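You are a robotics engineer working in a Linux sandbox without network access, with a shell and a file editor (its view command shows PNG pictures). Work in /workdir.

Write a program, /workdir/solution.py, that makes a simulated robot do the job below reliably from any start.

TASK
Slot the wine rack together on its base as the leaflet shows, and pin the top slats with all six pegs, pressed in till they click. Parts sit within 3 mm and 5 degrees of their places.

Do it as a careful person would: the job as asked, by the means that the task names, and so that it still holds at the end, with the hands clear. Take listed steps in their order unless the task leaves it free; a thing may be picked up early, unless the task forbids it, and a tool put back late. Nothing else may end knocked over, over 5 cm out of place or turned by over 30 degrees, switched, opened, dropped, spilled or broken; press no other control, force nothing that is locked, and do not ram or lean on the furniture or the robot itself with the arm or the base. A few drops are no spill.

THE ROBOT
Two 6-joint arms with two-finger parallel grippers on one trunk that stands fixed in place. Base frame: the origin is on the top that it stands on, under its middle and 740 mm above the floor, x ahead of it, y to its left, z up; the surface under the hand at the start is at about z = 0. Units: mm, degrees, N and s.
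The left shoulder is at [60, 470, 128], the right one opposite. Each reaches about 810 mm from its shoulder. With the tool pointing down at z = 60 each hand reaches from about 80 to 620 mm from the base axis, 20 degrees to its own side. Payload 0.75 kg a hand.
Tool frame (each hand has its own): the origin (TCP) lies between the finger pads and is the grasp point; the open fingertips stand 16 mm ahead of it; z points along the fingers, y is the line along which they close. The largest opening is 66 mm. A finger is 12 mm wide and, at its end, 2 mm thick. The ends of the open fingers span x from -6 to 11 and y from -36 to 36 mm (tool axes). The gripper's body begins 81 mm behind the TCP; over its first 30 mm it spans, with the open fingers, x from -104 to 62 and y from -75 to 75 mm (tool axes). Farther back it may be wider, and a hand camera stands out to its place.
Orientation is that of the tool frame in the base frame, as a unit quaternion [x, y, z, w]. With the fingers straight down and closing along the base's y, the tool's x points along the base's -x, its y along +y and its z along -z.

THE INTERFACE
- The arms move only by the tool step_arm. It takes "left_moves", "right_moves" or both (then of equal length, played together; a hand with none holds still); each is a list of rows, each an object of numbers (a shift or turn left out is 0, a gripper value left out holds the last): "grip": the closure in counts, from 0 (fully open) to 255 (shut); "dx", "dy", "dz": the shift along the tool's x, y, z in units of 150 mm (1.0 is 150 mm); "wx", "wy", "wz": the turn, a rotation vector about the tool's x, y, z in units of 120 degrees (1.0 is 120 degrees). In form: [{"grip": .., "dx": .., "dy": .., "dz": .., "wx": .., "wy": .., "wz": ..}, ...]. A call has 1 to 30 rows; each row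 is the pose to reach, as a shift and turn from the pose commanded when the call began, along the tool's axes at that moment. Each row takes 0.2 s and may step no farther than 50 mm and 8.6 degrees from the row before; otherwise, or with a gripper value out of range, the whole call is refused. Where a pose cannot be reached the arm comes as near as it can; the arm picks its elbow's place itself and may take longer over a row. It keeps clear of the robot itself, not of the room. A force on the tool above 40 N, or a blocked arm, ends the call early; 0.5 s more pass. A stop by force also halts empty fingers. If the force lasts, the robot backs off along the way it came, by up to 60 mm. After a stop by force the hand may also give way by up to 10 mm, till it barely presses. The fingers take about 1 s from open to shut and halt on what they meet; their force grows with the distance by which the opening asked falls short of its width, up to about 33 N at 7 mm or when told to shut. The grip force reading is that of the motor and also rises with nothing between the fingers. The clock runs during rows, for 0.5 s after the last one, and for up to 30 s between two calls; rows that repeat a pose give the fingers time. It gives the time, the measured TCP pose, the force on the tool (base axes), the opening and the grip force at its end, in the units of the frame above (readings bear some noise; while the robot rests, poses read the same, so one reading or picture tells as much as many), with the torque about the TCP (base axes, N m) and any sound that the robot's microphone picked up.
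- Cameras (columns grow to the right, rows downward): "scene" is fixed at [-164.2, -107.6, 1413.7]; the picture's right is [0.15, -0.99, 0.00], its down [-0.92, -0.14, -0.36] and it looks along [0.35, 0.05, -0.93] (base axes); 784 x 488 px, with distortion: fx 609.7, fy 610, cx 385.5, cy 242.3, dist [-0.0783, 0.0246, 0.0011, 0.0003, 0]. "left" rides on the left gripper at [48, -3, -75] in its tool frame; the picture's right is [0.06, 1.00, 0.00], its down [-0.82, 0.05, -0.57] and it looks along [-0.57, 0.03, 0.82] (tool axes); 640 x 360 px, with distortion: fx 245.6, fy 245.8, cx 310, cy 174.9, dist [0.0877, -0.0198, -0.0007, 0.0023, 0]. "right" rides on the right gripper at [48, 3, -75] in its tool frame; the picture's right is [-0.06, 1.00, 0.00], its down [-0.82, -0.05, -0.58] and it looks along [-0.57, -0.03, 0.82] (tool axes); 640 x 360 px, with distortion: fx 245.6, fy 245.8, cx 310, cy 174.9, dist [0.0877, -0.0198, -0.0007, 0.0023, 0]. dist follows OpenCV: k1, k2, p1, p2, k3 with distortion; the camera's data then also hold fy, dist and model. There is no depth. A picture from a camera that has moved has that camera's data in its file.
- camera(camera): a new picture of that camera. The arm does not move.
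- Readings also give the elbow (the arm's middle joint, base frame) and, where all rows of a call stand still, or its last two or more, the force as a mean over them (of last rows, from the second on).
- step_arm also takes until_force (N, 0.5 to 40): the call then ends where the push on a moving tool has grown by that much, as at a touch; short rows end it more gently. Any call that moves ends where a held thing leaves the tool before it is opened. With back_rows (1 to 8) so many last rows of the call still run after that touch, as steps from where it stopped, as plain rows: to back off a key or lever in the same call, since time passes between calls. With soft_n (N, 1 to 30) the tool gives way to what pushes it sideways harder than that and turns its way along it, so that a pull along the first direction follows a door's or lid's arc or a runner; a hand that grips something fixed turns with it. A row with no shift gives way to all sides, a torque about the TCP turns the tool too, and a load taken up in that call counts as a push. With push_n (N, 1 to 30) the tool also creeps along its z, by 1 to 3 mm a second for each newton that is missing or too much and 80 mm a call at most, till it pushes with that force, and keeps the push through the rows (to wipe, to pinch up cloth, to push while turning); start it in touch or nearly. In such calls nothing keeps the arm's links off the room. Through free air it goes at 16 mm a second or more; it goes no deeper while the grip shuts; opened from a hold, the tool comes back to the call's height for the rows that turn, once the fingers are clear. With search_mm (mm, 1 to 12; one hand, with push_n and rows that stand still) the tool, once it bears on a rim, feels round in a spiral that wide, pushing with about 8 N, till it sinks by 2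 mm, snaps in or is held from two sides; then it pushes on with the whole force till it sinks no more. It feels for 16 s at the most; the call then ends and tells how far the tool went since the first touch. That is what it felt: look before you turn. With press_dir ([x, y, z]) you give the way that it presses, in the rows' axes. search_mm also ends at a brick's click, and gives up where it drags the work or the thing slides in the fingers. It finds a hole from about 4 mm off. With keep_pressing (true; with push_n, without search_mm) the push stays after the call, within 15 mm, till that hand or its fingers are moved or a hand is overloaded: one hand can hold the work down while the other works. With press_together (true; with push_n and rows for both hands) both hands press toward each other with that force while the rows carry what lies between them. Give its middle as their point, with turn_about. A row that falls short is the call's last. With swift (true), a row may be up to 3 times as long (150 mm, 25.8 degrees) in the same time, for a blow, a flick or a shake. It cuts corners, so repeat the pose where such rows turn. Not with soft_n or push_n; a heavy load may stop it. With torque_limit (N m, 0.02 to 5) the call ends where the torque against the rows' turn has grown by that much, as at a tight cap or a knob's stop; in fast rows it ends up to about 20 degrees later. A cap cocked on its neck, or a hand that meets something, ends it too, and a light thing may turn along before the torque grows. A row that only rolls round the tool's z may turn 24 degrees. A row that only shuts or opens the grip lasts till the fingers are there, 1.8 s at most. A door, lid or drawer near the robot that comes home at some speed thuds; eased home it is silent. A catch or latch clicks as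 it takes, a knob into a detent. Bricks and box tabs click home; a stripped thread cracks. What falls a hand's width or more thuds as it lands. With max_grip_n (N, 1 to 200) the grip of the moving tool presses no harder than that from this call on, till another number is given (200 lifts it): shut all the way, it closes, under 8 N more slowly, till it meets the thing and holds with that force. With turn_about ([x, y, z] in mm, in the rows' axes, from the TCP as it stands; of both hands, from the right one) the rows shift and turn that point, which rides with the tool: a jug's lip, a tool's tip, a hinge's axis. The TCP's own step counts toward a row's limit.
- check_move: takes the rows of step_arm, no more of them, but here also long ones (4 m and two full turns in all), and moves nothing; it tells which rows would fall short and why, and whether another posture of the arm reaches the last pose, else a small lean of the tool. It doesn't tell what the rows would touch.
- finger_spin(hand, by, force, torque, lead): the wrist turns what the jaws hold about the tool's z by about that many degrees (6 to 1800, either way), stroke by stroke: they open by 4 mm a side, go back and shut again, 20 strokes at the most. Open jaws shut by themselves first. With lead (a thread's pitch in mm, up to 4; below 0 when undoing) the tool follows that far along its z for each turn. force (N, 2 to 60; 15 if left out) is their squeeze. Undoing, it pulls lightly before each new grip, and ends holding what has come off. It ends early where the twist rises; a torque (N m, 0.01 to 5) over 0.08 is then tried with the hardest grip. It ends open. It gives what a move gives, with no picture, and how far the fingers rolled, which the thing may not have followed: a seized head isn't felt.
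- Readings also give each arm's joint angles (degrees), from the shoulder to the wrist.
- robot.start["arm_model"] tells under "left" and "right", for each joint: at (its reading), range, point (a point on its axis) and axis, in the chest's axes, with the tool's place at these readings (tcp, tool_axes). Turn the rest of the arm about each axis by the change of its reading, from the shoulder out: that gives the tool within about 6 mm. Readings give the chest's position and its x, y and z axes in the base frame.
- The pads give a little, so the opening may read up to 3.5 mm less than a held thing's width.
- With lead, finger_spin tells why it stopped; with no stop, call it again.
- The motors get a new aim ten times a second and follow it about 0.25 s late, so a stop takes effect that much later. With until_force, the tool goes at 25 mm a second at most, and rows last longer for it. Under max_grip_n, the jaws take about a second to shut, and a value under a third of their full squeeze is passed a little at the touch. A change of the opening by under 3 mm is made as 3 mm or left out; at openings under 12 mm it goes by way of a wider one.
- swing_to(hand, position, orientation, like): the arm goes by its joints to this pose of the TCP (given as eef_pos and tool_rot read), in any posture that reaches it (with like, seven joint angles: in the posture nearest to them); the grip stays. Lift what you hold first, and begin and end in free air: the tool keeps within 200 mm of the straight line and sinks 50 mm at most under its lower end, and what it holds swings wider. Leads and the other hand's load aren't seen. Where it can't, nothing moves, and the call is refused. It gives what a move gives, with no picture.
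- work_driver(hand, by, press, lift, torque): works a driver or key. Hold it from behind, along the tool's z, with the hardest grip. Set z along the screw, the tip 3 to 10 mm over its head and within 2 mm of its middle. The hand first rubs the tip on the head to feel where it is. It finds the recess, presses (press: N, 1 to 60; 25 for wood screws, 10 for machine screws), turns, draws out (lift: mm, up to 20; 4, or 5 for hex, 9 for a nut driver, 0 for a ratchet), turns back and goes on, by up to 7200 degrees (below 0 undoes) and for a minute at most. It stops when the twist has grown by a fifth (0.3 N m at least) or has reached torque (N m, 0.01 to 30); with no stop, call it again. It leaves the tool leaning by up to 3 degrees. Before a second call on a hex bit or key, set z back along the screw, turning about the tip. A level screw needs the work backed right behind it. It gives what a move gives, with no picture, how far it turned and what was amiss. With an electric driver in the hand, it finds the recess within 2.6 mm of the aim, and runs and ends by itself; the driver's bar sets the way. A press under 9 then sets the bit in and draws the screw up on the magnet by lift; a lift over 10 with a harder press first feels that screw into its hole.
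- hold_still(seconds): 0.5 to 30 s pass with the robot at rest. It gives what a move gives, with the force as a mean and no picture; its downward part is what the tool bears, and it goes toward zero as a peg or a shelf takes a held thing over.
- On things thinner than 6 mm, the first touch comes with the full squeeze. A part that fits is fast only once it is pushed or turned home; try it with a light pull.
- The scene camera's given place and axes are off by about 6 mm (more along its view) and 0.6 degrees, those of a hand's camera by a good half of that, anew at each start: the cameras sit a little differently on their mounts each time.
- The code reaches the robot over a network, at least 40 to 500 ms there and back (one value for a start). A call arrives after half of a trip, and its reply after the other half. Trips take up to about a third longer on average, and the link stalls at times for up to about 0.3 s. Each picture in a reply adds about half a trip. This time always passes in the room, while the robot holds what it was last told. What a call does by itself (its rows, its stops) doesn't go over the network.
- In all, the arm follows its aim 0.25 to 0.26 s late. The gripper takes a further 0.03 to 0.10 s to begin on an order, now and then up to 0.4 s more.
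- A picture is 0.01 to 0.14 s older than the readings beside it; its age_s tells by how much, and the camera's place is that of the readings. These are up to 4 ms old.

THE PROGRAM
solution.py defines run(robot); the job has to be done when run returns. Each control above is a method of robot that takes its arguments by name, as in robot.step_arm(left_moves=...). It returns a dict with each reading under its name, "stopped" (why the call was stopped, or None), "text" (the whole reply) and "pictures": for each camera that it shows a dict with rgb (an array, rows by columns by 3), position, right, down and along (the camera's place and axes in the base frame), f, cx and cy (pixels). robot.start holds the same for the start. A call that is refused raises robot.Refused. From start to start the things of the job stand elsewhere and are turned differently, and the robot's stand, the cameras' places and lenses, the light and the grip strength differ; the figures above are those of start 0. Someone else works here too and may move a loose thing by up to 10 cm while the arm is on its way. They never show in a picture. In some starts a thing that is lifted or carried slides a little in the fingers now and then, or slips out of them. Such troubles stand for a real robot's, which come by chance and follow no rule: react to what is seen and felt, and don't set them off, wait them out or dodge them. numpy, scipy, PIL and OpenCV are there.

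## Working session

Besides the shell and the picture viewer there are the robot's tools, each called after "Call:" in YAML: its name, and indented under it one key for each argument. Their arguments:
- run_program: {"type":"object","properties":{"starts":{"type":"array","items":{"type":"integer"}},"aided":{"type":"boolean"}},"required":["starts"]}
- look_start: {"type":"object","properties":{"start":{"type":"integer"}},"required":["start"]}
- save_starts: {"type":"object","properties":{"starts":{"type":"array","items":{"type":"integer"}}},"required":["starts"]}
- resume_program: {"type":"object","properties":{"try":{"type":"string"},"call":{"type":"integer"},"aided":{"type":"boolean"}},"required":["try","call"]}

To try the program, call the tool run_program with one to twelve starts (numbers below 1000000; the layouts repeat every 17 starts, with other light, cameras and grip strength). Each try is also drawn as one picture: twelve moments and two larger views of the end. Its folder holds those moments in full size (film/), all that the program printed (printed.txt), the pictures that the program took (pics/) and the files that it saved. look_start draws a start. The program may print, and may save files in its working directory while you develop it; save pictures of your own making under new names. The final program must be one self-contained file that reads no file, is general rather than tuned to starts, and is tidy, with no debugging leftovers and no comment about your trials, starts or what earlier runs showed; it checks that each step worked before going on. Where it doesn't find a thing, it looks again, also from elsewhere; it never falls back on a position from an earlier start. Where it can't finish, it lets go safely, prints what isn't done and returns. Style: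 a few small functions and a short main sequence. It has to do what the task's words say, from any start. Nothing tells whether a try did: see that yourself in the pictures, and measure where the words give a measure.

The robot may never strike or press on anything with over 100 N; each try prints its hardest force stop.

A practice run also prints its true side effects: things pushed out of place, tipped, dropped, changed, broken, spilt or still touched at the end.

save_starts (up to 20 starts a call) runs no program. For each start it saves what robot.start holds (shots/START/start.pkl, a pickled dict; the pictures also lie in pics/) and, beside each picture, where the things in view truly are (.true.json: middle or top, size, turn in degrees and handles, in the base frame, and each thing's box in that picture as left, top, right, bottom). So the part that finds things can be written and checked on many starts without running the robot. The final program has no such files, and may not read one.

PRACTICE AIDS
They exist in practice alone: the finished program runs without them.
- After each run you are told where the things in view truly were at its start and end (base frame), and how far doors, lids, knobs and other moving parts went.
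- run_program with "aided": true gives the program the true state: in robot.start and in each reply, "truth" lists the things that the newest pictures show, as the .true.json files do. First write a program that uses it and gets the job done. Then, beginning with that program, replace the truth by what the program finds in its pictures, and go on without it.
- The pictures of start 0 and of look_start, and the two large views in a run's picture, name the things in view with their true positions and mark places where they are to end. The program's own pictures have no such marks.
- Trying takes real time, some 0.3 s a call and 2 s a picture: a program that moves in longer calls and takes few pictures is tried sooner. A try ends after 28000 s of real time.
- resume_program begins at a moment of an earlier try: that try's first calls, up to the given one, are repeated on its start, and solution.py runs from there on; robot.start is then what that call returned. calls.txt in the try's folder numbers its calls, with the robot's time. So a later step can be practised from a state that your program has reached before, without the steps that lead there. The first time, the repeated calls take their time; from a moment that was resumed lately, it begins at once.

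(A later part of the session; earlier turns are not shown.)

```bash
cd /workdir; cat src/g_rack.py src/h_robot.py
```

```text
# ---------------------------------------------------------------- the rack

def board_slots(z):
    return shift(np.array([-HALF_SPAN, HALF_SPAN]), 0, z) @ turn('z', 90)


RAIL_ROWS, SLAT_ROWS = np.array([-RAIL_GAP, RAIL_GAP]), np.array([-SLAT_PITCH, 0, SLAT_PITCH])
STAGES = [(kind, list(slots)) for kind, slots in (
    (RAIL, shift(0, RAIL_ROWS, 20)), (NOTCHED, board_slots(60)), (RAIL, shift(0, RAIL_ROWS, 120)),
    (DRILLED, board_slots(160)), (SLAT, shift(0, SLAT_ROWS, 233)),
    (PEG, shift(*combinations((-HALF_SPAN, HALF_SPAN), SLAT_ROWS), 219)))]
PEG_PROUD, PEG_TOP = 12.0, np.array([0, 0, 38.0])  # a peg that stands less proud has its tip in the board
OVER_RACK = box_hull((-85, -75, 0), (85, 75, 900))


def joints(xs, ys, z):
    return np.stack(combinations(xs, ys, [z]), 1)


# Where each kind of part bears on what lies under it, and where it bears the next ones.
ENDS = (-HALF_SPAN, HALF_SPAN)
FEET = {RAIL: joints(ENDS, 0, 8), NOTCHED: joints(RAIL_ROWS, 0, 8), DRILLED: joints(RAIL_ROWS, 0, 8),
        SLAT: joints(ENDS, 0, 0), PEG: joints(0, 0, 20)}
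SEATS = {BASE: joints(ENDS, RAIL_ROWS, 28), RAIL: joints(ENDS, 0, 48), NOTCHED: joints(RAIL_ROWS, 0, 68),
         DRILLED: joints(SLAT_ROWS, 0, 73), SLAT: joints(ENDS, 0, 12)}


def fitted_slot(scene, kind, slot):
    """The pose of a slot, going by where the parts under it truly are. A peg goes midway between its two holes."""
    T = scene.base.T @ slot
    seats = np.vstack([apply(part.T, SEATS[part.kind]) for part in scene.rack() if part.kind in SEATS])
    seats = apply(inverse(T), seats)
    off = np.array([sorted(seats - foot, key=norm)[:1 + (kind is PEG)] for foot in FEET[kind]]).mean(1)
    off *= norm(off)[:, None] < 5
    skew = (off[-1, 1] - off[0, 1]) / (np.ptp(FEET[kind][:, 0]) + 1e-9)
    return T @ shift(*off.mean(0)) @ turn('z', np.degrees(skew))


def misfit(scene, part, slot):
    """How far the part's feet are from their seats, along the slot's axes."""
    feet = apply(inverse(fitted_slot(scene, part.kind, slot)) @ part.T, FEET[part.kind])
    return np.abs(feet[np.argsort(feet[:, 0])] - FEET[part.kind]).max(0)


def sits_in(scene, part, slot):
    """Tells whether the part is in the slot. A slat's holes have to line up; a peg only has to stand in its hole."""
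    tolerance = {SLAT: (1.9, 2.5, 1.8), PEG: (3.5, 3.5, PEG_PROUD + 8)}.get(part.kind, (3.5, 3.5, 2))
    return part.T is not None and np.all(misfit(scene, part, slot) < tolerance)


def claim_slots(scene):
    """Notes the parts that turn out to sit in a slot."""
    for kind, slots in STAGES:
        for part in [part for part in scene.loose() if part.kind is kind]:
            for slot in slots:
                if sits_in(scene, part, slot) and not any(p.slot is slot for p in scene.known([part])):
                    part.slot, part.home = slot, kind is not PEG


def turned_about(kind, T):
    """The poses in which a part of this kind is let go in the slot T."""
    if kind is PEG:
        return T @ shift(0, 0, PEG_PROUD) @ turn('z', np.arange(0, 360, 15.0))
    return T @ turn('z', np.array([0, 180.0]))


class Carry:
    """A plan to take a part with one hold and to let it go at a pose."""

    def __init__(self, cost, arm, part, hold, goal, slot=None):
        self.cost, self.arm, self.part, self.goal, self.slot = cost, arm, part, goal, slot
        holds = HOLDS[part.kind]
        self.tool, self.thickness, self.opening = holds.tools[hold], holds.thickness[hold], holds.openings[hold]


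def cheapest(plans):
    return min((plan for plan in plans if plan and plan.cost < np.inf), key=lambda plan: plan.cost, default=None)


def rate_picks(scene, part, solids, rough=False):
    """For each arm and hold, what it costs to take the part; holds like those that have failed cost more."""
    holds = HOLDS[part.kind]
    chosen = (~holds.rough | rough) & holds.suit(part.T)
    costs = {arm: rate_holds(arm, part.kind, part.T[None], scene.room(arm, solids), chosen)[0] for arm in scene.arms}
    for arm, tool in part.failed_holds:
        costs[arm] += 2 * (norm(untwist(inverse(tool) @ holds.tools)) < 22)
    return costs


def rate_slot(scene, kind, slot, solids):
    """For each arm and hold, the cost of the best way to put a part into this slot, and its pose then."""
    poses, out = turned_about(kind, scene.base.T @ slot), {}
    for arm in scene.arms:
        costs = rate_holds(arm, kind, poses, scene.room(arm, solids), ~HOLDS[kind].rough)
        out[arm] = costs.min(0), poses[costs.argmin(0)]
    return out


def plan_carry(scene, parts, slots):
    """The easiest way to get one of the parts into one of the slots, or else to where that is easier."""
    kind, solids, plans = parts[0].kind, scene.solids(), []
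    places = [rate_slot(scene, kind, slot, solids) for slot in slots]
    for part in parts:
        for arm, pick in rate_picks(scene, part, scene.solids([part])).items():
            for slot, (place, poses) in zip(slots, (rated[arm] for rated in places)):
                hold = np.argmin(pick + place)
                plans.append(Carry(pick[hold] + place[hold], arm, part, hold, poses[hold], slot))
    best = cheapest(plans)
    if best and best.cost < 9:
        return best
    return cheapest([best] + [plan_relay(scene, part, places, scene.solids([part])) for part in parts])


def rests(kind):
    """The ways to set a part down, best first. A drilled board that lay flat can only be stood on its end."""
    upright = [kind.rest, kind.rest @ kind.flip][:1 + (kind in REVERSIBLE)]
    return upright + [kind.lying(turn('y', angle)) for angle in (90, -90) if kind is DRILLED]


def free_spots(scene, kind, rest, solids):
    """Poses on the table that have room for a part, and how crowded they are."""
    x, y, heading = RANDOM.uniform((110, -420, 0), (560, 420, 360), (6000, 3)).T
    spots = shift(x, y) @ turn('z', heading) @ rest
    gaps = Room(FIXTURES + solids).gaps([(kind.points[::3], spots, 0)], 40.0)
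    return spots[gaps > 12], 20 / gaps[gaps > 12]


def plan_aside(scene, arm):
    """Where the arm can best set down what it holds."""
    for rest in rests(arm.load.kind) + [arm.load.kind.lying(shift(*-arm.load.T[:3, 3]) @ arm.load.T)]:
        if clears_table(rest @ inverse(arm.grip)[None], arm.width + 10):
            spots, crowding = free_spots(scene, arm.load.kind, rest, scene.solids())
            tools = over_table(spots @ inverse(arm.grip))
            costs = crowding + norm(tools[:, :3, 3] - arm.pose()[:3, 3]) / 200
            best = np.argsort(costs + rate(arm, tools, 0))[:400]
            costs = costs[best] + rate(arm, tools[best], arm.width + 10, scene.room(arm, scene.solids()))
            if costs.min(initial=np.inf) < np.inf:
                return spots[best[np.argmin(costs)]]
    raise NoWay('no room to set the %s down' % arm.load.kind.name)


def plan_relay(scene, part, places, later):
    """A move to a spot on the table from which, amid the later solids, the part can go to one of the places."""
    holds, plans = HOLDS[part.kind], []
    picks = rate_picks(scene, part, scene.solids([part]), rough=True)
    for rest in rests(part.kind):
        onward = {arm: np.min([rated[arm][0] for rated in places], 0) for arm in scene.arms}
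        if part.kind is DRILLED and rest[2, 2] < 0.7:
            if abs(part.T[2, 1]) < 0.5:
                break
            onward = dict.fromkeys(scene.arms, np.where(holds.suit(rest) & ~holds.rough, holds.costs, np.inf))
        first = {arm: np.where(holds.suit(rest), cost, np.inf) for arm, cost in picks.items()}
        if min(cost.min() for cost in first.values()) < np.inf:
            plans.append(best_spot(scene, part, rest, first, onward, later))
    return cheapest(plans)


def best_spot(scene, part, rest, first, onward, later):
    """The move to the spot that best suits one of the first holds and one of the onward ones."""
    kind, others = part.kind, scene.solids([part])
    spots, crowding = free_spots(scene, kind, rest, others + later)

    def leg(costs, poses, solids):
        best = {arm: (cost <= np.sort(cost)[5]) & (cost < np.inf) for arm, cost in costs.items()}
        return np.array([cost + rate_holds(arm, kind, poses, solids and scene.room(arm, solids), best[arm])
                         for arm, cost in costs.items()])

    def total(chosen, now, then):
        rest_of_way = leg(onward, kind.righted(spots[chosen]), then).min((0, 2)) + crowding[chosen]
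        return leg(first, spots[chosen], now) + rest_of_way[:, None]

    for batch in np.array_split(np.argsort(total(slice(None), None, None).min((0, 2)))[:720], 6):
        costs = total(batch, others, later)
        if costs.min(initial=np.inf) < np.inf:
            arm, spot, hold = np.unravel_index(np.argmin(costs), costs.shape)
            return Carry(0.7 * costs.min() + 4, scene.arms[arm], part, hold, spots[batch[spot]])


def fingertip_ways():
    """Poses of the shut hand whose lowest point is at the origin."""
    tools = pointing(0, 0, 0, *combinations(np.arange(0, 360, 15.0), np.arange(0, 71, 10.0), (0, 90, 180, 270)))
    corners = joints((TIP_X - TIP_WIDTH / 2, TIP_X + TIP_WIDTH / 2), (-2, 2), 16) @ np.swapaxes(tools[:, :3, :3], 1, 2)
    lowest = corners[..., 2:] < corners[..., 2:].min(1, keepdims=True) + 0.3
    tools[:, :3, 3] = -(corners * lowest).sum(1) / lowest.sum(1)
    return tools


def plan_touch(scene, points, part):
    """The arm and the way in which its shut fingertips best get to all these points, the first clear of the part."""
    ways = fingertip_ways()
    tools = shift(*points.T[..., None]) @ ways
    costs = np.array([np.maximum(rate(arm, tools[0], 0, scene.room(arm, scene.solids())),
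                                 rate(arm, tools[1:], 0, scene.room(arm, scene.solids([part]))).max(0))
                      + 8 * (1 + ways[:, 2, 2]) for arm in scene.arms])
    if costs.min() == np.inf:
        raise NoWay('the %s cannot be touched' % part.kind.name)
    arm, way = np.unravel_index(np.argmin(costs), costs.shape)
    return scene.arms[arm], ways[way]


def pushes(scene, part, count=1500):
    """Random pushes on the sides of a part: the fingertips' paths, and about where the part would then be."""
    E = part.kind.edges
    points, normals = apply(part.T, np.r_[E[:, :3], E[:, :3]]), np.r_[E[:, 6:9], E[:, 9:12]] @ part.T[:3, :3].T
    bottom = points[:, 2].min()
    k = RANDOM.choice(np.flatnonzero((np.abs(normals[:, 2]) < 0.7) & (points[:, 2] < bottom + 5)), count)
    at, length = np.c_[points[k, :2], np.full(count, bottom + 4)], RANDOM.uniform(20, 90, count)
    way = turn('z', np.degrees(np.arctan2(-normals[k, 1], -normals[k, 0])) + RANDOM.uniform(-20, 20, count))[:, :3, 0]
    lever = at - part.middle()
    angle = np.degrees(length * np.cross(lever, way)[:, 2] / (norm(lever) ** 2 + points[:, :2].var(0).sum()))
    paths = at[:, None] + way[:, None] * np.c_[np.full(count, -10), length / 2, length][..., None]
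    goals = shift(*paths[:, 2].T) @ turn('z', angle * RANDOM.uniform(0.5, 1, count)) @ shift(*-at.T) @ part.T
    return paths[np.abs(angle) < 40], goals[np.abs(angle) < 40]


def plan_push(scene, part):
    """A push that leaves the part easier to take: the arm, its first and last pose, and the part's pose then."""
    (paths, goals), kind = pushes(scene, part), part.kind
    solids = scene.solids([other for other in scene.parts if other is part or other.kind is PEG])
    room, poses = Room(FIXTURES + solids), np.r_[part.T[None], goals]
    gaps, fingers = room.gaps([(kind.points, poses, 0)]), room.gaps([(joints(0, 0, 25), shift(*paths[:, 0].T), 0)])
    free = np.flatnonzero((gaps[1:] > min(gaps[0] - 1, 3)) & (fingers > 20))[:150]
    holds = HOLDS[kind].suit(part.T)
    holds &= RANDOM.uniform(0, holds.sum(), len(holds)) < 150
    costs = [rate_holds(arm, kind, goals[free], scene.room(arm, solids), holds) for arm in scene.arms]
    costs = np.min(costs, (0, 2), initial=20) - room.gaps([(kind.middle[None], goals[free], 0)], 120.0) / 20
    for k in free[np.argsort(costs)]:
        with contextlib.suppress(NoWay):
            arm, way = plan_touch(scene, paths[k], part)
            return arm, shift(*paths[k, 0]) @ way, shift(*paths[k, 2]) @ way, goals[k]
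    raise NoWay('the %s cannot be pushed free' % kind.name)


def plan_clearing(scene, part):
    """A move for a part that has fallen over or would be hard to get at once the rack has grown, else None."""
    order = [kind for kind, _ in STAGES]
    staying = [s for p in scene.known() if p.kind not in order[:order.index(part.kind) + 1] for s in p.solids()]
    slots = [T for kind, slots in STAGES if kind is part.kind for T in slots]
    height = slots[-1][2, 3] + part.kind.high[2]
    later = staying + [(box_hull((-135, -95, 0), (135, 95, height)), scene.base.T)]
    now, then = (min(cost.min() for cost in rate_picks(scene, part, solids, True).values()) for solids in (staying, later))
    if then > now + 1 or part.fallen():
        return plan_relay(scene, part, [rate_slot(scene, part.kind, T, staying) for T in slots], later)


# ---------------------------------------------------------------- moving and looking

def efforts(postures):
    """For each step of a path, the share of the longest row that it takes."""
    T = chain(postures)[5]
    steps = untwist(inverse(T[:-1]) @ T[1:])
    return np.maximum(norm(steps[:, :3]) / 49, norm(steps[:, 3:]) / 8.4)


def resample(values, marks, wanted):
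    return np.array([np.interp(wanted, marks, column) for column in values.T]).T


def spread_rows(paths, pace):
    """Equally many postures along each path, closer together at both ends."""
    paths = [np.vstack([between(a, b, 4.0) for a, b in zip(path, path[1:])]) for path in paths]
    marks = [np.r_[0, np.cumsum(efforts(path) + 1e-6)] for path in paths]
    counts = np.arange(1, int(max(mark[-1] for mark in marks) / pace) + 4)
    progress = np.cumsum(np.minimum(np.minimum(counts, counts[::-1]), 3))
    return [resample(path, mark, mark[-1] * progress / progress[-1]) for path, mark in zip(paths, marks)]


class Rig:
    """The robot, driven by the true geometry that the scene holds."""

    def __init__(self, robot):
        self.robot, self.scene, self.last_sight, self.clicks = robot, Scene(robot.start), {}, 0
        self.arms = self.scene.arms

    def ask(self, control, **arguments):
        try:
            reply = getattr(self.robot, control)(**arguments)
        except self.robot.Refused as refusal:
            raise Trouble(str(refusal))
        self.clicks += 'snap' in reply['text']
        return reply

    def call(self, control, **arguments):
        reply = self.ask(control, **arguments)
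        for arm in self.arms:
            arm.read(reply)
            if arm.load and arm.load.T is not None:
                arm.load.T = arm.pose() @ arm.grip
        return reply

    def swing(self, arm, command):
        """Goes to a posture by its joints; this also makes sure of what the arm is commanded to."""
        T = arm.as_read(command)
        self.call('swing_to', hand=arm.name, position=T[:3, 3].tolist(),
                  orientation=Rotation.from_matrix(T[:3, :3]).as_quat().tolist(), like=list(arm.angles))
        arm.command = command

    def play(self, commands):
        """Sends joint commands as rows; gives the last reply."""
        paths = {arm: np.vstack([arm.command, rows]) for arm, rows in commands.items()}
        pieces = np.ceil(np.max([efforts(path) for path in paths.values()], 0) + 1e-6).astype(int)
        wanted = np.concatenate([k + np.arange(1, n + 1) / n for k, n in enumerate(pieces)])
        for chunk in np.array_split(wanted, 1 + len(wanted) // 21):
            moves = {}
            for arm, path in paths.items():
                rows = resample(path, np.arange(len(path)), chunk)
                steps = untwist(inverse(arm.as_read(arm.command)) @ arm.as_read(rows)) / np.repeat([150, 120], 3)
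                moves[arm.name + '_moves'] = [dict(zip(('dx', 'dy', 'dz', 'wx', 'wy', 'wz'), s)) for s in steps.tolist()]
                arm.command = rows[-1]
            reply = self.call('step_arm', **moves)
            if reply['stopped'] or 'out of reach' in reply['text']:
                for arm in paths:
                    arm.command = arm.q if reply['stopped'] else arm.q + lag(arm.q, 0)
                raise Trouble('the arm was stopped: %s' % (reply['stopped'] or 'out of reach'))
        return reply

    def glide(self, paths, pace=0.7, free=True):
        """Takes arms along paths of postures. What is left over in free air is made up for from then on."""
        rows = spread_rows([np.vstack([arm.q, path]) for arm, path in paths.items()], pace)
        reply = self.play({arm: arm.commands_for(postures) for arm, postures in zip(paths, rows)})
        for arm, postures in zip(paths, rows):
            arm.bias = np.clip(0.85 * arm.bias + 0.4 * free * np.abs(arm.ways) * (arm.q - postures[-1]), -0.4, 0.4)
        return reply

    def travel(self, arm, posture):
        """Goes to a posture. A peg is carried round the rack if it can be, as it would be lost in there."""
        scene = self.scene
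        room = scene.room(arm, scene.solids(), scene.other(arm).q)
        if arm.load and arm.load.kind is PEG:
            with contextlib.suppress(NoWay):
                return self.glide({arm: route(arm, posture, room, Room([(OVER_RACK, scene.base.T)]))[1:]})
        return self.glide({arm: route(arm, posture, room)[1:]})

    def park(self, arm):
        if np.abs(arm.q - arm.parked()).max() > 3:
            self.travel(arm, arm.parked())

    def make_room(self, arm, postures):
        """Parks the other arm if it is in the way of these postures."""
        other = self.scene.other(arm)
        if Room(other.solids(other.q)).gaps(bodies(arm, postures, OPEN)).min() < 25:
            self.park(other)

    def straight(self, arm, T, pace=0.2, free=True):
        """Takes the tool straight to T, or most of the way where T is just out of reach."""
        here = arm.pose()
        path = arm.solve(here @ twist(np.linspace(0, 1, 11)[1:, None] * untwist(inverse(here) @ T)))
        reached = np.argmax(np.r_[np.isnan(path).any(1), True])
        if reached < 5:
            raise NoWay('out of reach of the %s arm' % arm.name)
        return self.glide({arm: path[:reached]}, pace, free)

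    def settle(self, arm, T, within=0.7, free=True):
        """Brings the tool to T as exactly as the joints allow; height and turn matter less."""
        for _ in range(5):
            here = arm.pose()
            error = np.r_[here[:3, 3] - T[:3, 3], untwist(inverse(T) @ here)[3:]]
            if norm(error * [1, 1, 0.4, 0.6, 0.6, 0.6]) < within:
                break
            self.straight(arm, T, free=free)

    def wiggle(self, arm, T):
        """Circles about T, so that what bears on a chamfer slides in."""
        k = np.arange(18)
        radius = np.minimum(3, 1.5 * np.minimum(k + 1, k[::-1]))
        path = arm.solve(shift(radius * np.cos(k * np.pi / 4), radius * np.sin(k * np.pi / 4)) @ T)
        if not np.isnan(path).any():
            self.play({arm: arm.commands_for(path)})

    def bear_down(self, arm, T, force):
        """Makes the fingertips, at T, push down with this force."""
        above, q = arm.solve(shift(0, 0, np.array([10, 0])) @ T)
        ways = np.round(0.55 * np.clip((q - above) / NEGLIGIBLE, -1, 1))
        strain = joint_torques(q, HAND + 16, [0, 0, -force]) / STIFFNESS
        return self.play({arm: np.linspace(arm.command, q + lag(q, ways) - arm.bias + strain, 6)[1:]})

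    def open_to(self, arm, width):
        if abs(width - arm.width) > 1.5 or not width:
            counts = round(float(np.clip((OPEN - width) / 0.26, 0, 255))) if width else 255
            self.call('step_arm', **{arm.name + '_moves': [{'grip': counts}]})

    def pictures(self, *owners):
        sights = []
        for owner in owners:
            picture = self.ask('camera', camera=owner.name)['pictures'][owner.name]
            sights.append(Sight(owner, picture, self.arms))
            self.last_sight[owner] = sights[-1]
            if self.scene.table_colour:
                sights[-1].classify(self.scene.table_colour[owner])
        return sights

    def look(self, *owners, doubtful=()):
        """Brings the scene up to date with new pictures."""
        traces = self.scene.follow(self.pictures(*owners), doubtful)
        for arm in self.arms:
            if arm.load and arm.load.T is not None:
                arm.grip = inverse(arm.pose()) @ arm.load.T
        return traces

    def watch(self, arm, point, distance, part=None, keep_out=()):
        """Brings this arm's camera to where it has a good view of the point, or of the part there."""
        scene, other = self.scene, self.scene.other(arm)
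        heading, lean, far, spin = combinations(np.arange(0, 360, 15.0), (25, 40, 52, 64, 76), (1, 1.25, 1.6), (0, 180))
        eyes = pointing(*point, heading, lean, spin) @ shift(0, 0, -distance * far) @ turn('y', 18)
        q = arm.solve(eyes @ shift(*-arm.mount[:3, 3]))
        able = np.flatnonzero(np.minimum(q - LOWEST, HIGHEST - q).min(1) > 4)
        room = scene.room(arm, scene.solids() + list(keep_out), other.q)
        able = able[(room.gaps(bodies(arm, q[able], OPEN), 30.0) >= 30) & allowed(q[able], OPEN)]
        crossing = norm(np.cross(unit(eyes[:, :3, 3] - point), unit(other.camera(other.q)[0][:3, 3] - point)))
        worth = (0.4 + crossing) / far * np.sin(np.radians(lean)) ** 0.3 - norm((q - arm.q) * LEVERS) / 5000
        if not part:
            worth += np.cos(np.radians(lean)) + RANDOM.uniform(0, 0.3, len(q))
            worth -= hidden(point, eyes[:, :3, 3], scene.solids())
        able = able[np.argsort(-worth[able])][:24]
        if part:
            worth[able] *= [self.view_of(part, arm, q[k]) * far[k] + 1 for k in able]
        self.open_to(arm, OPEN)
        for k in able[np.argsort(-worth[able])][:4]:
            try:
                return self.glide({arm: route(arm, q[k], room)[1:]})
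            except NoWay:
                continue

    def view_of(self, part, arm, q):
        """How much of the part's edges the arm's camera would see from this posture."""
        sight = copy.copy(self.last_sight[arm])
        sight.q, sight.postures = q, [(a, q, OPEN) if a is arm else (a, a.q, a.width) for a in self.arms]
        return agreement(self.scene.traces([sight], [part]))[1]
```

```bash
cd /workdir; cat src/i_job.py
```

```text
# ---------------------------------------------------------------- the steps of the job

# Places to look from, for the left arm: x, y, z, heading, lean and spin. The right arm mirrors them.
SURVEY = [(300, 260, 310, -40, 5, 0), (300, 210, 310, -50, 5, 0), (360, 290, 300, -90, 20, 0),
          (440, 230, 290, -10, 25, 0), (340, 340, 310, 0, 3, 0), (190, 250, 310, 0, -3, 0), (230, 220, 290, -140, 10, 0),
          (310, 420, 310, -90, 0, 0), (330, 450, 300, 70, 5, 0), (400, 300, 280, -25, 15, 172)]


def survey_posture(arm, place):
    return unchain(inverse(arm.shoulder) @ pointing(*np.multiply(place, [1, arm.side, 1, arm.side, 1, arm.side])))


def tour(rig, places):
    """Takes pictures from all these places."""
    overview = rig.scene.overview
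    sights = rig.pictures(overview, *rig.arms)
    for arm in rig.arms:
        rig.swing(arm, survey_posture(arm, places[0]))
    for k, place in enumerate(places[1:]):
        rig.glide({arm: survey_posture(arm, place) for arm in rig.arms})
        sights += rig.pictures(*rig.arms, *[overview] * (k in (4, 7)))
    rig.glide({arm: arm.parked() for arm in rig.arms})
    return sights


def survey(rig):
    """Looks over the table from many sides, learns the arms' true geometry and finds the parts."""
    scene = rig.scene
    for attempt in range(3):
        sights = tour(rig, SURVEY + attempt * np.array([8, 12, 0, 6, 0, 0]))
        scene.learn_colours(sights)
        if scene.calibrate_arms(sights):
            scene.find(sights)
            scene.recalibrate_overview(sights)
            if scene.base.T is not None:
                return
        scene.forget_parts()
    raise Trouble('the base was not found')


def find_missing(rig):
    """Looks for the missing parts from ever more sides, first about where they were lost.
    A large part that turns up is looked at once more."""
    scene, sights, fresh = rig.scene, [], []
    unknown = [(box_hull((0, -700, 0), (800, 700, 80)), np.eye(4))]
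    elsewhere = [(350, 250, 20), (350, -250, 20), (520, -50, 20), (170, 0, 20), (250, 480, 20), (300, -480, 20)]
    elsewhere.insert(0, max((part.middle() for part in scene.rack()), key=lambda place: place[2]))
    for k in range(15):
        aims = [part.middle() for part in fresh] or [
            part.last_seen.middle() * [1, 1, k % 2 / 2] for part in scene.missing() if part.last_seen and k < 5]
        if not aims and not elsewhere:
            break
        place = aims[k % len(aims)] if aims else elsewhere.pop(0)
        for arm in rig.arms:
            rig.park(arm)
        overview = rig.pictures(scene.overview)
        for arm in rig.arms:
            rig.watch(arm, np.maximum(RANDOM.normal(place, (25, 25, 0)), (0, -900, 20)), 280, keep_out=unknown)
        sights = sights[-8:] + rig.pictures(*rig.arms)
        scene.follow(sights[-2:])
        missing = scene.missing()
        scene.find(overview + sights)
        fresh = [part for part in missing if part.T is not None and part.kind is not PEG]
        if not fresh and not scene.missing():
            return
    scene.phantoms = []


def gripping(arm):
    """Tells whether the fingers are as far apart as their load makes them."""
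    return arm.width > 3 if arm.load.kind is PEG else -5 < arm.width - arm.thickness < 2


def check_hold(arm):
    if not gripping(arm):
        raise Trouble('the %s is not in the hand' % arm.load.kind.name)


def look_before_taking(rig, arm, part):
    scene = rig.scene
    before = {other: other.middle() for other in scene.known() if other is part or other.kind is not PEG}
    scene.slide([part], 1.0)
    rig.look(arm, scene.overview)
    if part.T is None and part.kind is PEG:
        scene.phantoms.append((PEG, part.last_seen.middle()))
    if any(other.T is None or norm(other.middle() - place) > 8 for other, place in before.items()):
        raise Trouble('something has been moved')


def fetch(rig, plan):
    """Takes the part and lifts it."""
    arm, part = plan.arm, plan.part
    rig.park(rig.scene.other(arm))
    rig.open_to(arm, plan.opening)
    rig.travel(arm, arm.solve(backed_off(part.T @ plan.tool)))
    look_before_taking(rig, arm, part)
    tool = over_table(part.T @ plan.tool)
    rig.settle(arm, backed_off(tool), 2.0)
    rig.straight(arm, shift(0, 0, 0.5) @ tool, free=False)
    rig.settle(arm, tool, 1.2, free=False)
    rig.open_to(arm, 0)
    arm.load, arm.grip, arm.thickness, part.slot = part, inverse(arm.pose()) @ part.T, plan.thickness, None
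    arm.grip[1, 3] -= apply(arm.grip, plan.tool[:3, 3])[1]
    check_hold(arm)
    rig.straight(arm, lifted(arm.pose()))
    check_hold(arm)


def look_at_load(rig, arm, *owners, doubt=1.0):
    """Measures how the part sits in the fingers."""
    check_hold(arm)
    turning = 4.0 if arm.load.kind is PEG else 1.0
    spread = np.r_[1.5, 0.6, 1.5, turning * np.array([0.5, 1.5, 0.5])]
    rig.scene.belief.loosen([arm.load], doubt * spread, arm.pose())
    rig.look(arm, *owners, doubtful=[arm.load] * (doubt > 0.5))


def let_go(rig, arm):
    """Takes the strain out of the arm, so that it does not spring aside, then opens and backs off."""
    rig.straight(arm, arm.pose(), free=False)
    arm.load = None
    rig.open_to(arm, min(arm.width + 9, OPEN))
    rig.straight(arm, backed_off(arm.pose()))


def bring(rig, arm, tool):
    """Carries the load to above this tool pose, and has the other arm watch it there."""
    part = arm.load
    height, distance = (30, 150) if part.kind is PEG else (HOVER, 240)
    rig.travel(arm, arm.solve(shift(0, 0, height) @ tool))
    check_hold(arm)
    rig.watch(rig.scene.other(arm), part.middle() - [0, 0, 0.7 * height], distance, part,
              arm.solids(arm.solve(tool)) + arm.solids(arm.solve(backed_off(tool))))


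def put_down(rig, arm, spot):
    """Sets the held part on the table."""
    part, tool = arm.load, over_table(spot @ inverse(arm.grip))
    if part.kind is PEG:
        rig.travel(arm, arm.solve(lifted(tool)))
    else:
        bring(rig, arm, tool)
        look_at_load(rig, arm, rig.scene.other(arm))
    check_hold(arm)
    tool = over_table(shift(0, 0, -0.7 * (part.kind is not PEG)) @ spot @ inverse(arm.grip))
    rig.settle(arm, shift(0, 0, 7) @ tool, 1.5)
    rig.straight(arm, tool, 0.06, free=False)
    let_go(rig, arm)
    rig.scene.set_down(part, spot, 4.0 if part.kind is PEG else 2.0)
    rig.look(arm, doubtful=[part])


def feed(rig, arm, slot):
    """Pushes the held peg on into the board. Where it misses the hole, it draws its slat along and tries there."""
    scene, peg = rig.scene, arm.load
    tool = shift(0, 0, 10 - misfit(scene, peg, slot)[2]) @ arm.pose()
    for along in (0, 2, -2, 3.5, -3.5):
        there = shift(*along * scene.base.T[:3, 0]) @ tool
        if along:
            rig.straight(arm, shift(0, 0, 2) @ arm.pose(), free=False)
            rig.straight(arm, shift(0, 0, 6) @ there, free=False)
        rig.bear_down(arm, there, 12)
        scene.jiggle(3)
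        look_at_load(rig, arm, scene.other(arm))
        if misfit(scene, peg, slot)[2] < PEG_PROUD:
            return
    raise Trouble('the peg does not find the hole in the board')


def seat(rig, plan):
    """Lowers the held part into its slot while both cameras watch, and lets go once it is in."""
    scene, arm, part = rig.scene, plan.arm, plan.part
    other, in_slot = scene.other(arm), inverse(scene.base.T @ plan.slot) @ plan.goal
    entry = 18.0 if part.kind is PEG else 12.0

    def tool(height):
        return shift(0, 0, height) @ fitted_slot(scene, part.kind, plan.slot) @ in_slot @ inverse(arm.grip)

    def is_in(doubt=1.0):
        scene.jiggle(3 * doubt)
        look_at_load(rig, arm, other, doubt=doubt)
        return sits_in(scene, part, plan.slot)

    def lower():
        if Room(scene.solids()).gaps(hand(np.array([tool(0), tool(entry)]), arm.width)).min() < -1:
            raise NoWay('the hand has no room at the rack')
        rig.settle(arm, tool(entry + 4), 1.5)
        if is_in(0.3):
            return True
        rig.settle(arm, tool(entry))
        rig.straight(arm, tool(-1.5), 0.06, free=False)
        if is_in():
            return True
        rig.wiggle(arm, tool(max(misfit(scene, part, plan.slot)[2] - PEG_PROUD * (part.kind is PEG) - 6, -1.5)))
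        rig.straight(arm, tool(-1.5), 0.06, free=False)
        return is_in()

    bring(rig, arm, tool(0))
    for _ in range(3):
        if is_in() or lower():
            break
        rig.straight(arm, shift(0, 0, 20) @ arm.pose())
    else:
        raise Trouble('the %s does not go in' % part.kind.name)
    if part.kind is PEG:
        feed(rig, arm, plan.slot)
    part.slot = plan.slot
    let_go(rig, arm)
    scene.belief.loosen([part], np.array([1, 1, 1.5, 1, 1, 0.5]), part.T)
    rig.look(arm, other)
    if not sits_in(scene, part, plan.slot):
        part.slot = None
        raise Trouble('the %s has not stayed in its place' % part.kind.name)
    part.home = part.kind is not PEG


def carry_out(rig, plan):
    try:
        fetch(rig, plan)
        if plan.slot is None:
            put_down(rig, plan.arm, plan.goal)
        else:
            seat(rig, plan)
    except Trouble:
        plan.part.failed_holds.append((plan.arm, plan.tool))
        raise


def press(rig, peg):
    """Pushes a peg that stands in its hole down with the shut fingertips till it clicks."""
    scene = rig.scene
    arm, way = plan_touch(scene, apply(scene.base.T @ peg.slot, PEG_TOP + [[0, 0, 26], [0, 0, 12], [0, 0, 0]]), peg)
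    other, clicks = scene.other(arm), rig.clicks

    def tool(height):
        return shift(*apply(fitted_slot(scene, PEG, peg.slot), PEG_TOP + [0, 0, height])) @ way

    def height():
        return np.clip((arm.pose() - tool(0))[2, 3], 0, proud + 3.5)

    rig.make_room(arm, arm.solve(np.array([tool(0), tool(40), backed_off(tool(20))])))
    rig.open_to(arm, 0)
    rig.travel(arm, arm.solve(tool(40)))
    rig.watch(other, peg.middle(), 170, peg, arm.solids(arm.solve(tool(0))))
    rig.look(other)
    if peg.T is None:
        raise Trouble('the peg is gone')
    proud = misfit(scene, peg, peg.slot)[2]
    rig.settle(arm, tool(proud + 5), 1.0)
    for force in (12, 22, 25, 28, 31):
        rig.bear_down(arm, tool(np.clip(height() - 3.5, 0, 10)), force)
        if rig.clicks > clicks:
            rig.bear_down(arm, tool(0), 22)
            break
    left = min(height(), proud)
    rig.straight(arm, tool(40))
    clicked = rig.clicks > clicks
    peg.T = fitted_slot(scene, PEG, peg.slot) @ shift(0, 0, 0 if clicked else left)
    scene.belief.forget(peg, np.diag([0.1, 0.1, 1, 0.1, 0.1, 0] if clicked else [1, 1, 16, 16, 16, 0]))
    peg.home = clicked
    rig.look(other, doubtful=[peg] * (not clicked))
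    peg.home = clicked or peg.T is not None and misfit(scene, peg, peg.slot)[2] < 1.5
    if not peg.home:
        raise Trouble('the peg has not clicked')


def push_free(rig, part):
    """Pushes a part that no hand can get round to where there is more room."""
    scene = rig.scene
    arm, start, end, goal = plan_push(scene, part)
    rig.park(scene.other(arm))
    rig.open_to(arm, 0)
    rig.travel(arm, arm.solve(backed_off(start)))
    look_before_taking(rig, arm, part)
    rig.settle(arm, start, 2.0, free=False)
    rig.straight(arm, end, 0.1, free=False)
    scene.set_down(part, goal, 8.0)
    rig.straight(arm, shift(*4 * unit(start[:3, 3] - end[:3, 3])) @ backed_off(end))
    rig.look(arm, scene.overview, doubtful=[part])


def withdraw(rig, arm):
    """Takes the hand out from among the parts, and up from whatever may stand unseen on the table."""
    with contextlib.suppress(NoWay):
        if Room(TABLE + rig.scene.solids()).gaps(bodies(arm, arm.q[None], arm.width, arm.load))[0] < 8:
            rig.straight(arm, (lifted if arm.load else backed_off)(arm.pose()))
    with contextlib.suppress(NoWay):
        if arm.pose()[2, 3] < 120:
            rig.travel(arm, arm.solve(shift(0, 0, 130 - arm.pose()[2, 3]) @ arm.pose()))
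    rig.swing(arm, arm.command)


def recover(rig):
    """Gets both hands empty, parks them and looks at what has changed."""
    for arm in sorted(rig.arms, key=lambda arm: arm.load is not None):
        if arm.load and not gripping(arm):
            arm.load.lose()
            let_go(rig, arm)
        withdraw(rig, arm)
        if arm.load:
            put_down(rig, arm, plan_aside(rig.scene, arm))
        rig.park(arm)
    for arm in rig.arms:
        rig.park(arm)
        rig.open_to(arm, OPEN)
    rig.look(rig.scene.overview, *rig.arms)


def open_slots(scene):
    """The first kind of part that still has empty slots, and those slots."""
    for kind, slots in STAGES:
        free = [slot for slot in slots if not any(part.slot is slot for part in scene.known(scene.loose()))]
        if free:
            return kind, free
    return None, []


def clear_the_way(rig, seen):
    """Moves one of the parts that the growing rack would hide; tells whether there was one."""
    for part in sorted(rig.scene.loose(), key=lambda part: -part.middle()[2] * part.fallen()):
        if part not in seen:
            seen.add(part)
            plan = part.slot is None and plan_clearing(rig.scene, part)
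            if plan:
                carry_out(rig, plan)
                return True
    return False


def fill(rig, kind, slots):
    """Does one thing towards filling one of the slots."""
    parts = [part for part in rig.scene.loose() if part.kind is kind]
    standing = [part for part in parts if kind is PEG and part.slot is not None]
    if standing:
        return press(rig, standing[0])
    if not parts:
        find_missing(rig)
        raise Trouble('no %s was to be seen' % kind.name)
    plan = plan_carry(rig.scene, parts, slots)
    if plan:
        return carry_out(rig, plan)
    on_table = [part for part in parts if overlap(part, [rig.scene.base]) < -1 and part.middle()[2] < 45]
    if not on_table:
        raise NoWay('no hand can get at the %s' % kind.name)
    push_free(rig, RANDOM.choice(on_table))


def build(rig):
    """Goes through the leaflet's steps; after any trouble it tidies up and looks again."""
    scene, sought, cleared, troubles, shaken = rig.scene, set(), {}, 0, False
    for _ in range(150):
        try:
            if shaken:
                recover(rig)
            if not sought.issuperset(scene.missing()):
                find_missing(rig)
            if any(part.slot is not None and part.kind is not PEG for part in scene.loose()):
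                inspect(rig)
            shaken, sought = False, set(scene.missing())
            claim_slots(scene)
            kind, slots = open_slots(scene)
            if not slots:
                return
            if kind is PEG or not clear_the_way(rig, cleared.setdefault(slots[0][2, 3], set())):
                fill(rig, kind, slots)
            if len(open_slots(scene)[1]) != len(slots):
                troubles = 0
        except Trouble as trouble:
            print('Trying again, as', trouble)
            troubles, shaken, cleared = troubles + 1, True, {}
            if troubles > 8:
                return


def inspect(rig):
    """Looks the rack over from two sides, and notes which parts are truly in their places."""
    scene = rig.scene
    for arm in rig.arms:
        rig.watch(arm, apply(scene.base.T, np.array([0, 0, 200.0])), 280)
    for part in scene.rack()[1:]:
        scene.belief.loosen([part], np.array([1, 1, 1.5, 0.3, 0.3, 0.3]), part.T)
    rig.look(*rig.arms)
    for part in scene.rack()[1:]:
        part.home = misfit(scene, part, part.slot).max() < 3 and (part.home or part.kind is not PEG)
    for part in scene.loose():
        part.slot = None


def leave(rig):
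    """Sets down whatever is still held and takes the hands away."""
    for _ in range(3):
        with contextlib.suppress(Trouble):
            return recover(rig)


def run(robot):
    rig = Rig(robot)
    try:
        survey(rig)
        build(rig)
        inspect(rig)
    except Trouble as trouble:
        print('Giving up, as', trouble)
    if rig.scene.known():
        leave(rig)
    undone = [part.kind.name for part in rig.scene.parts if part.kind in HOLDS and not part.home]
    print('Not in place: ' + ', '.join(undone) if undone else 'The rack is built and pinned.')
```

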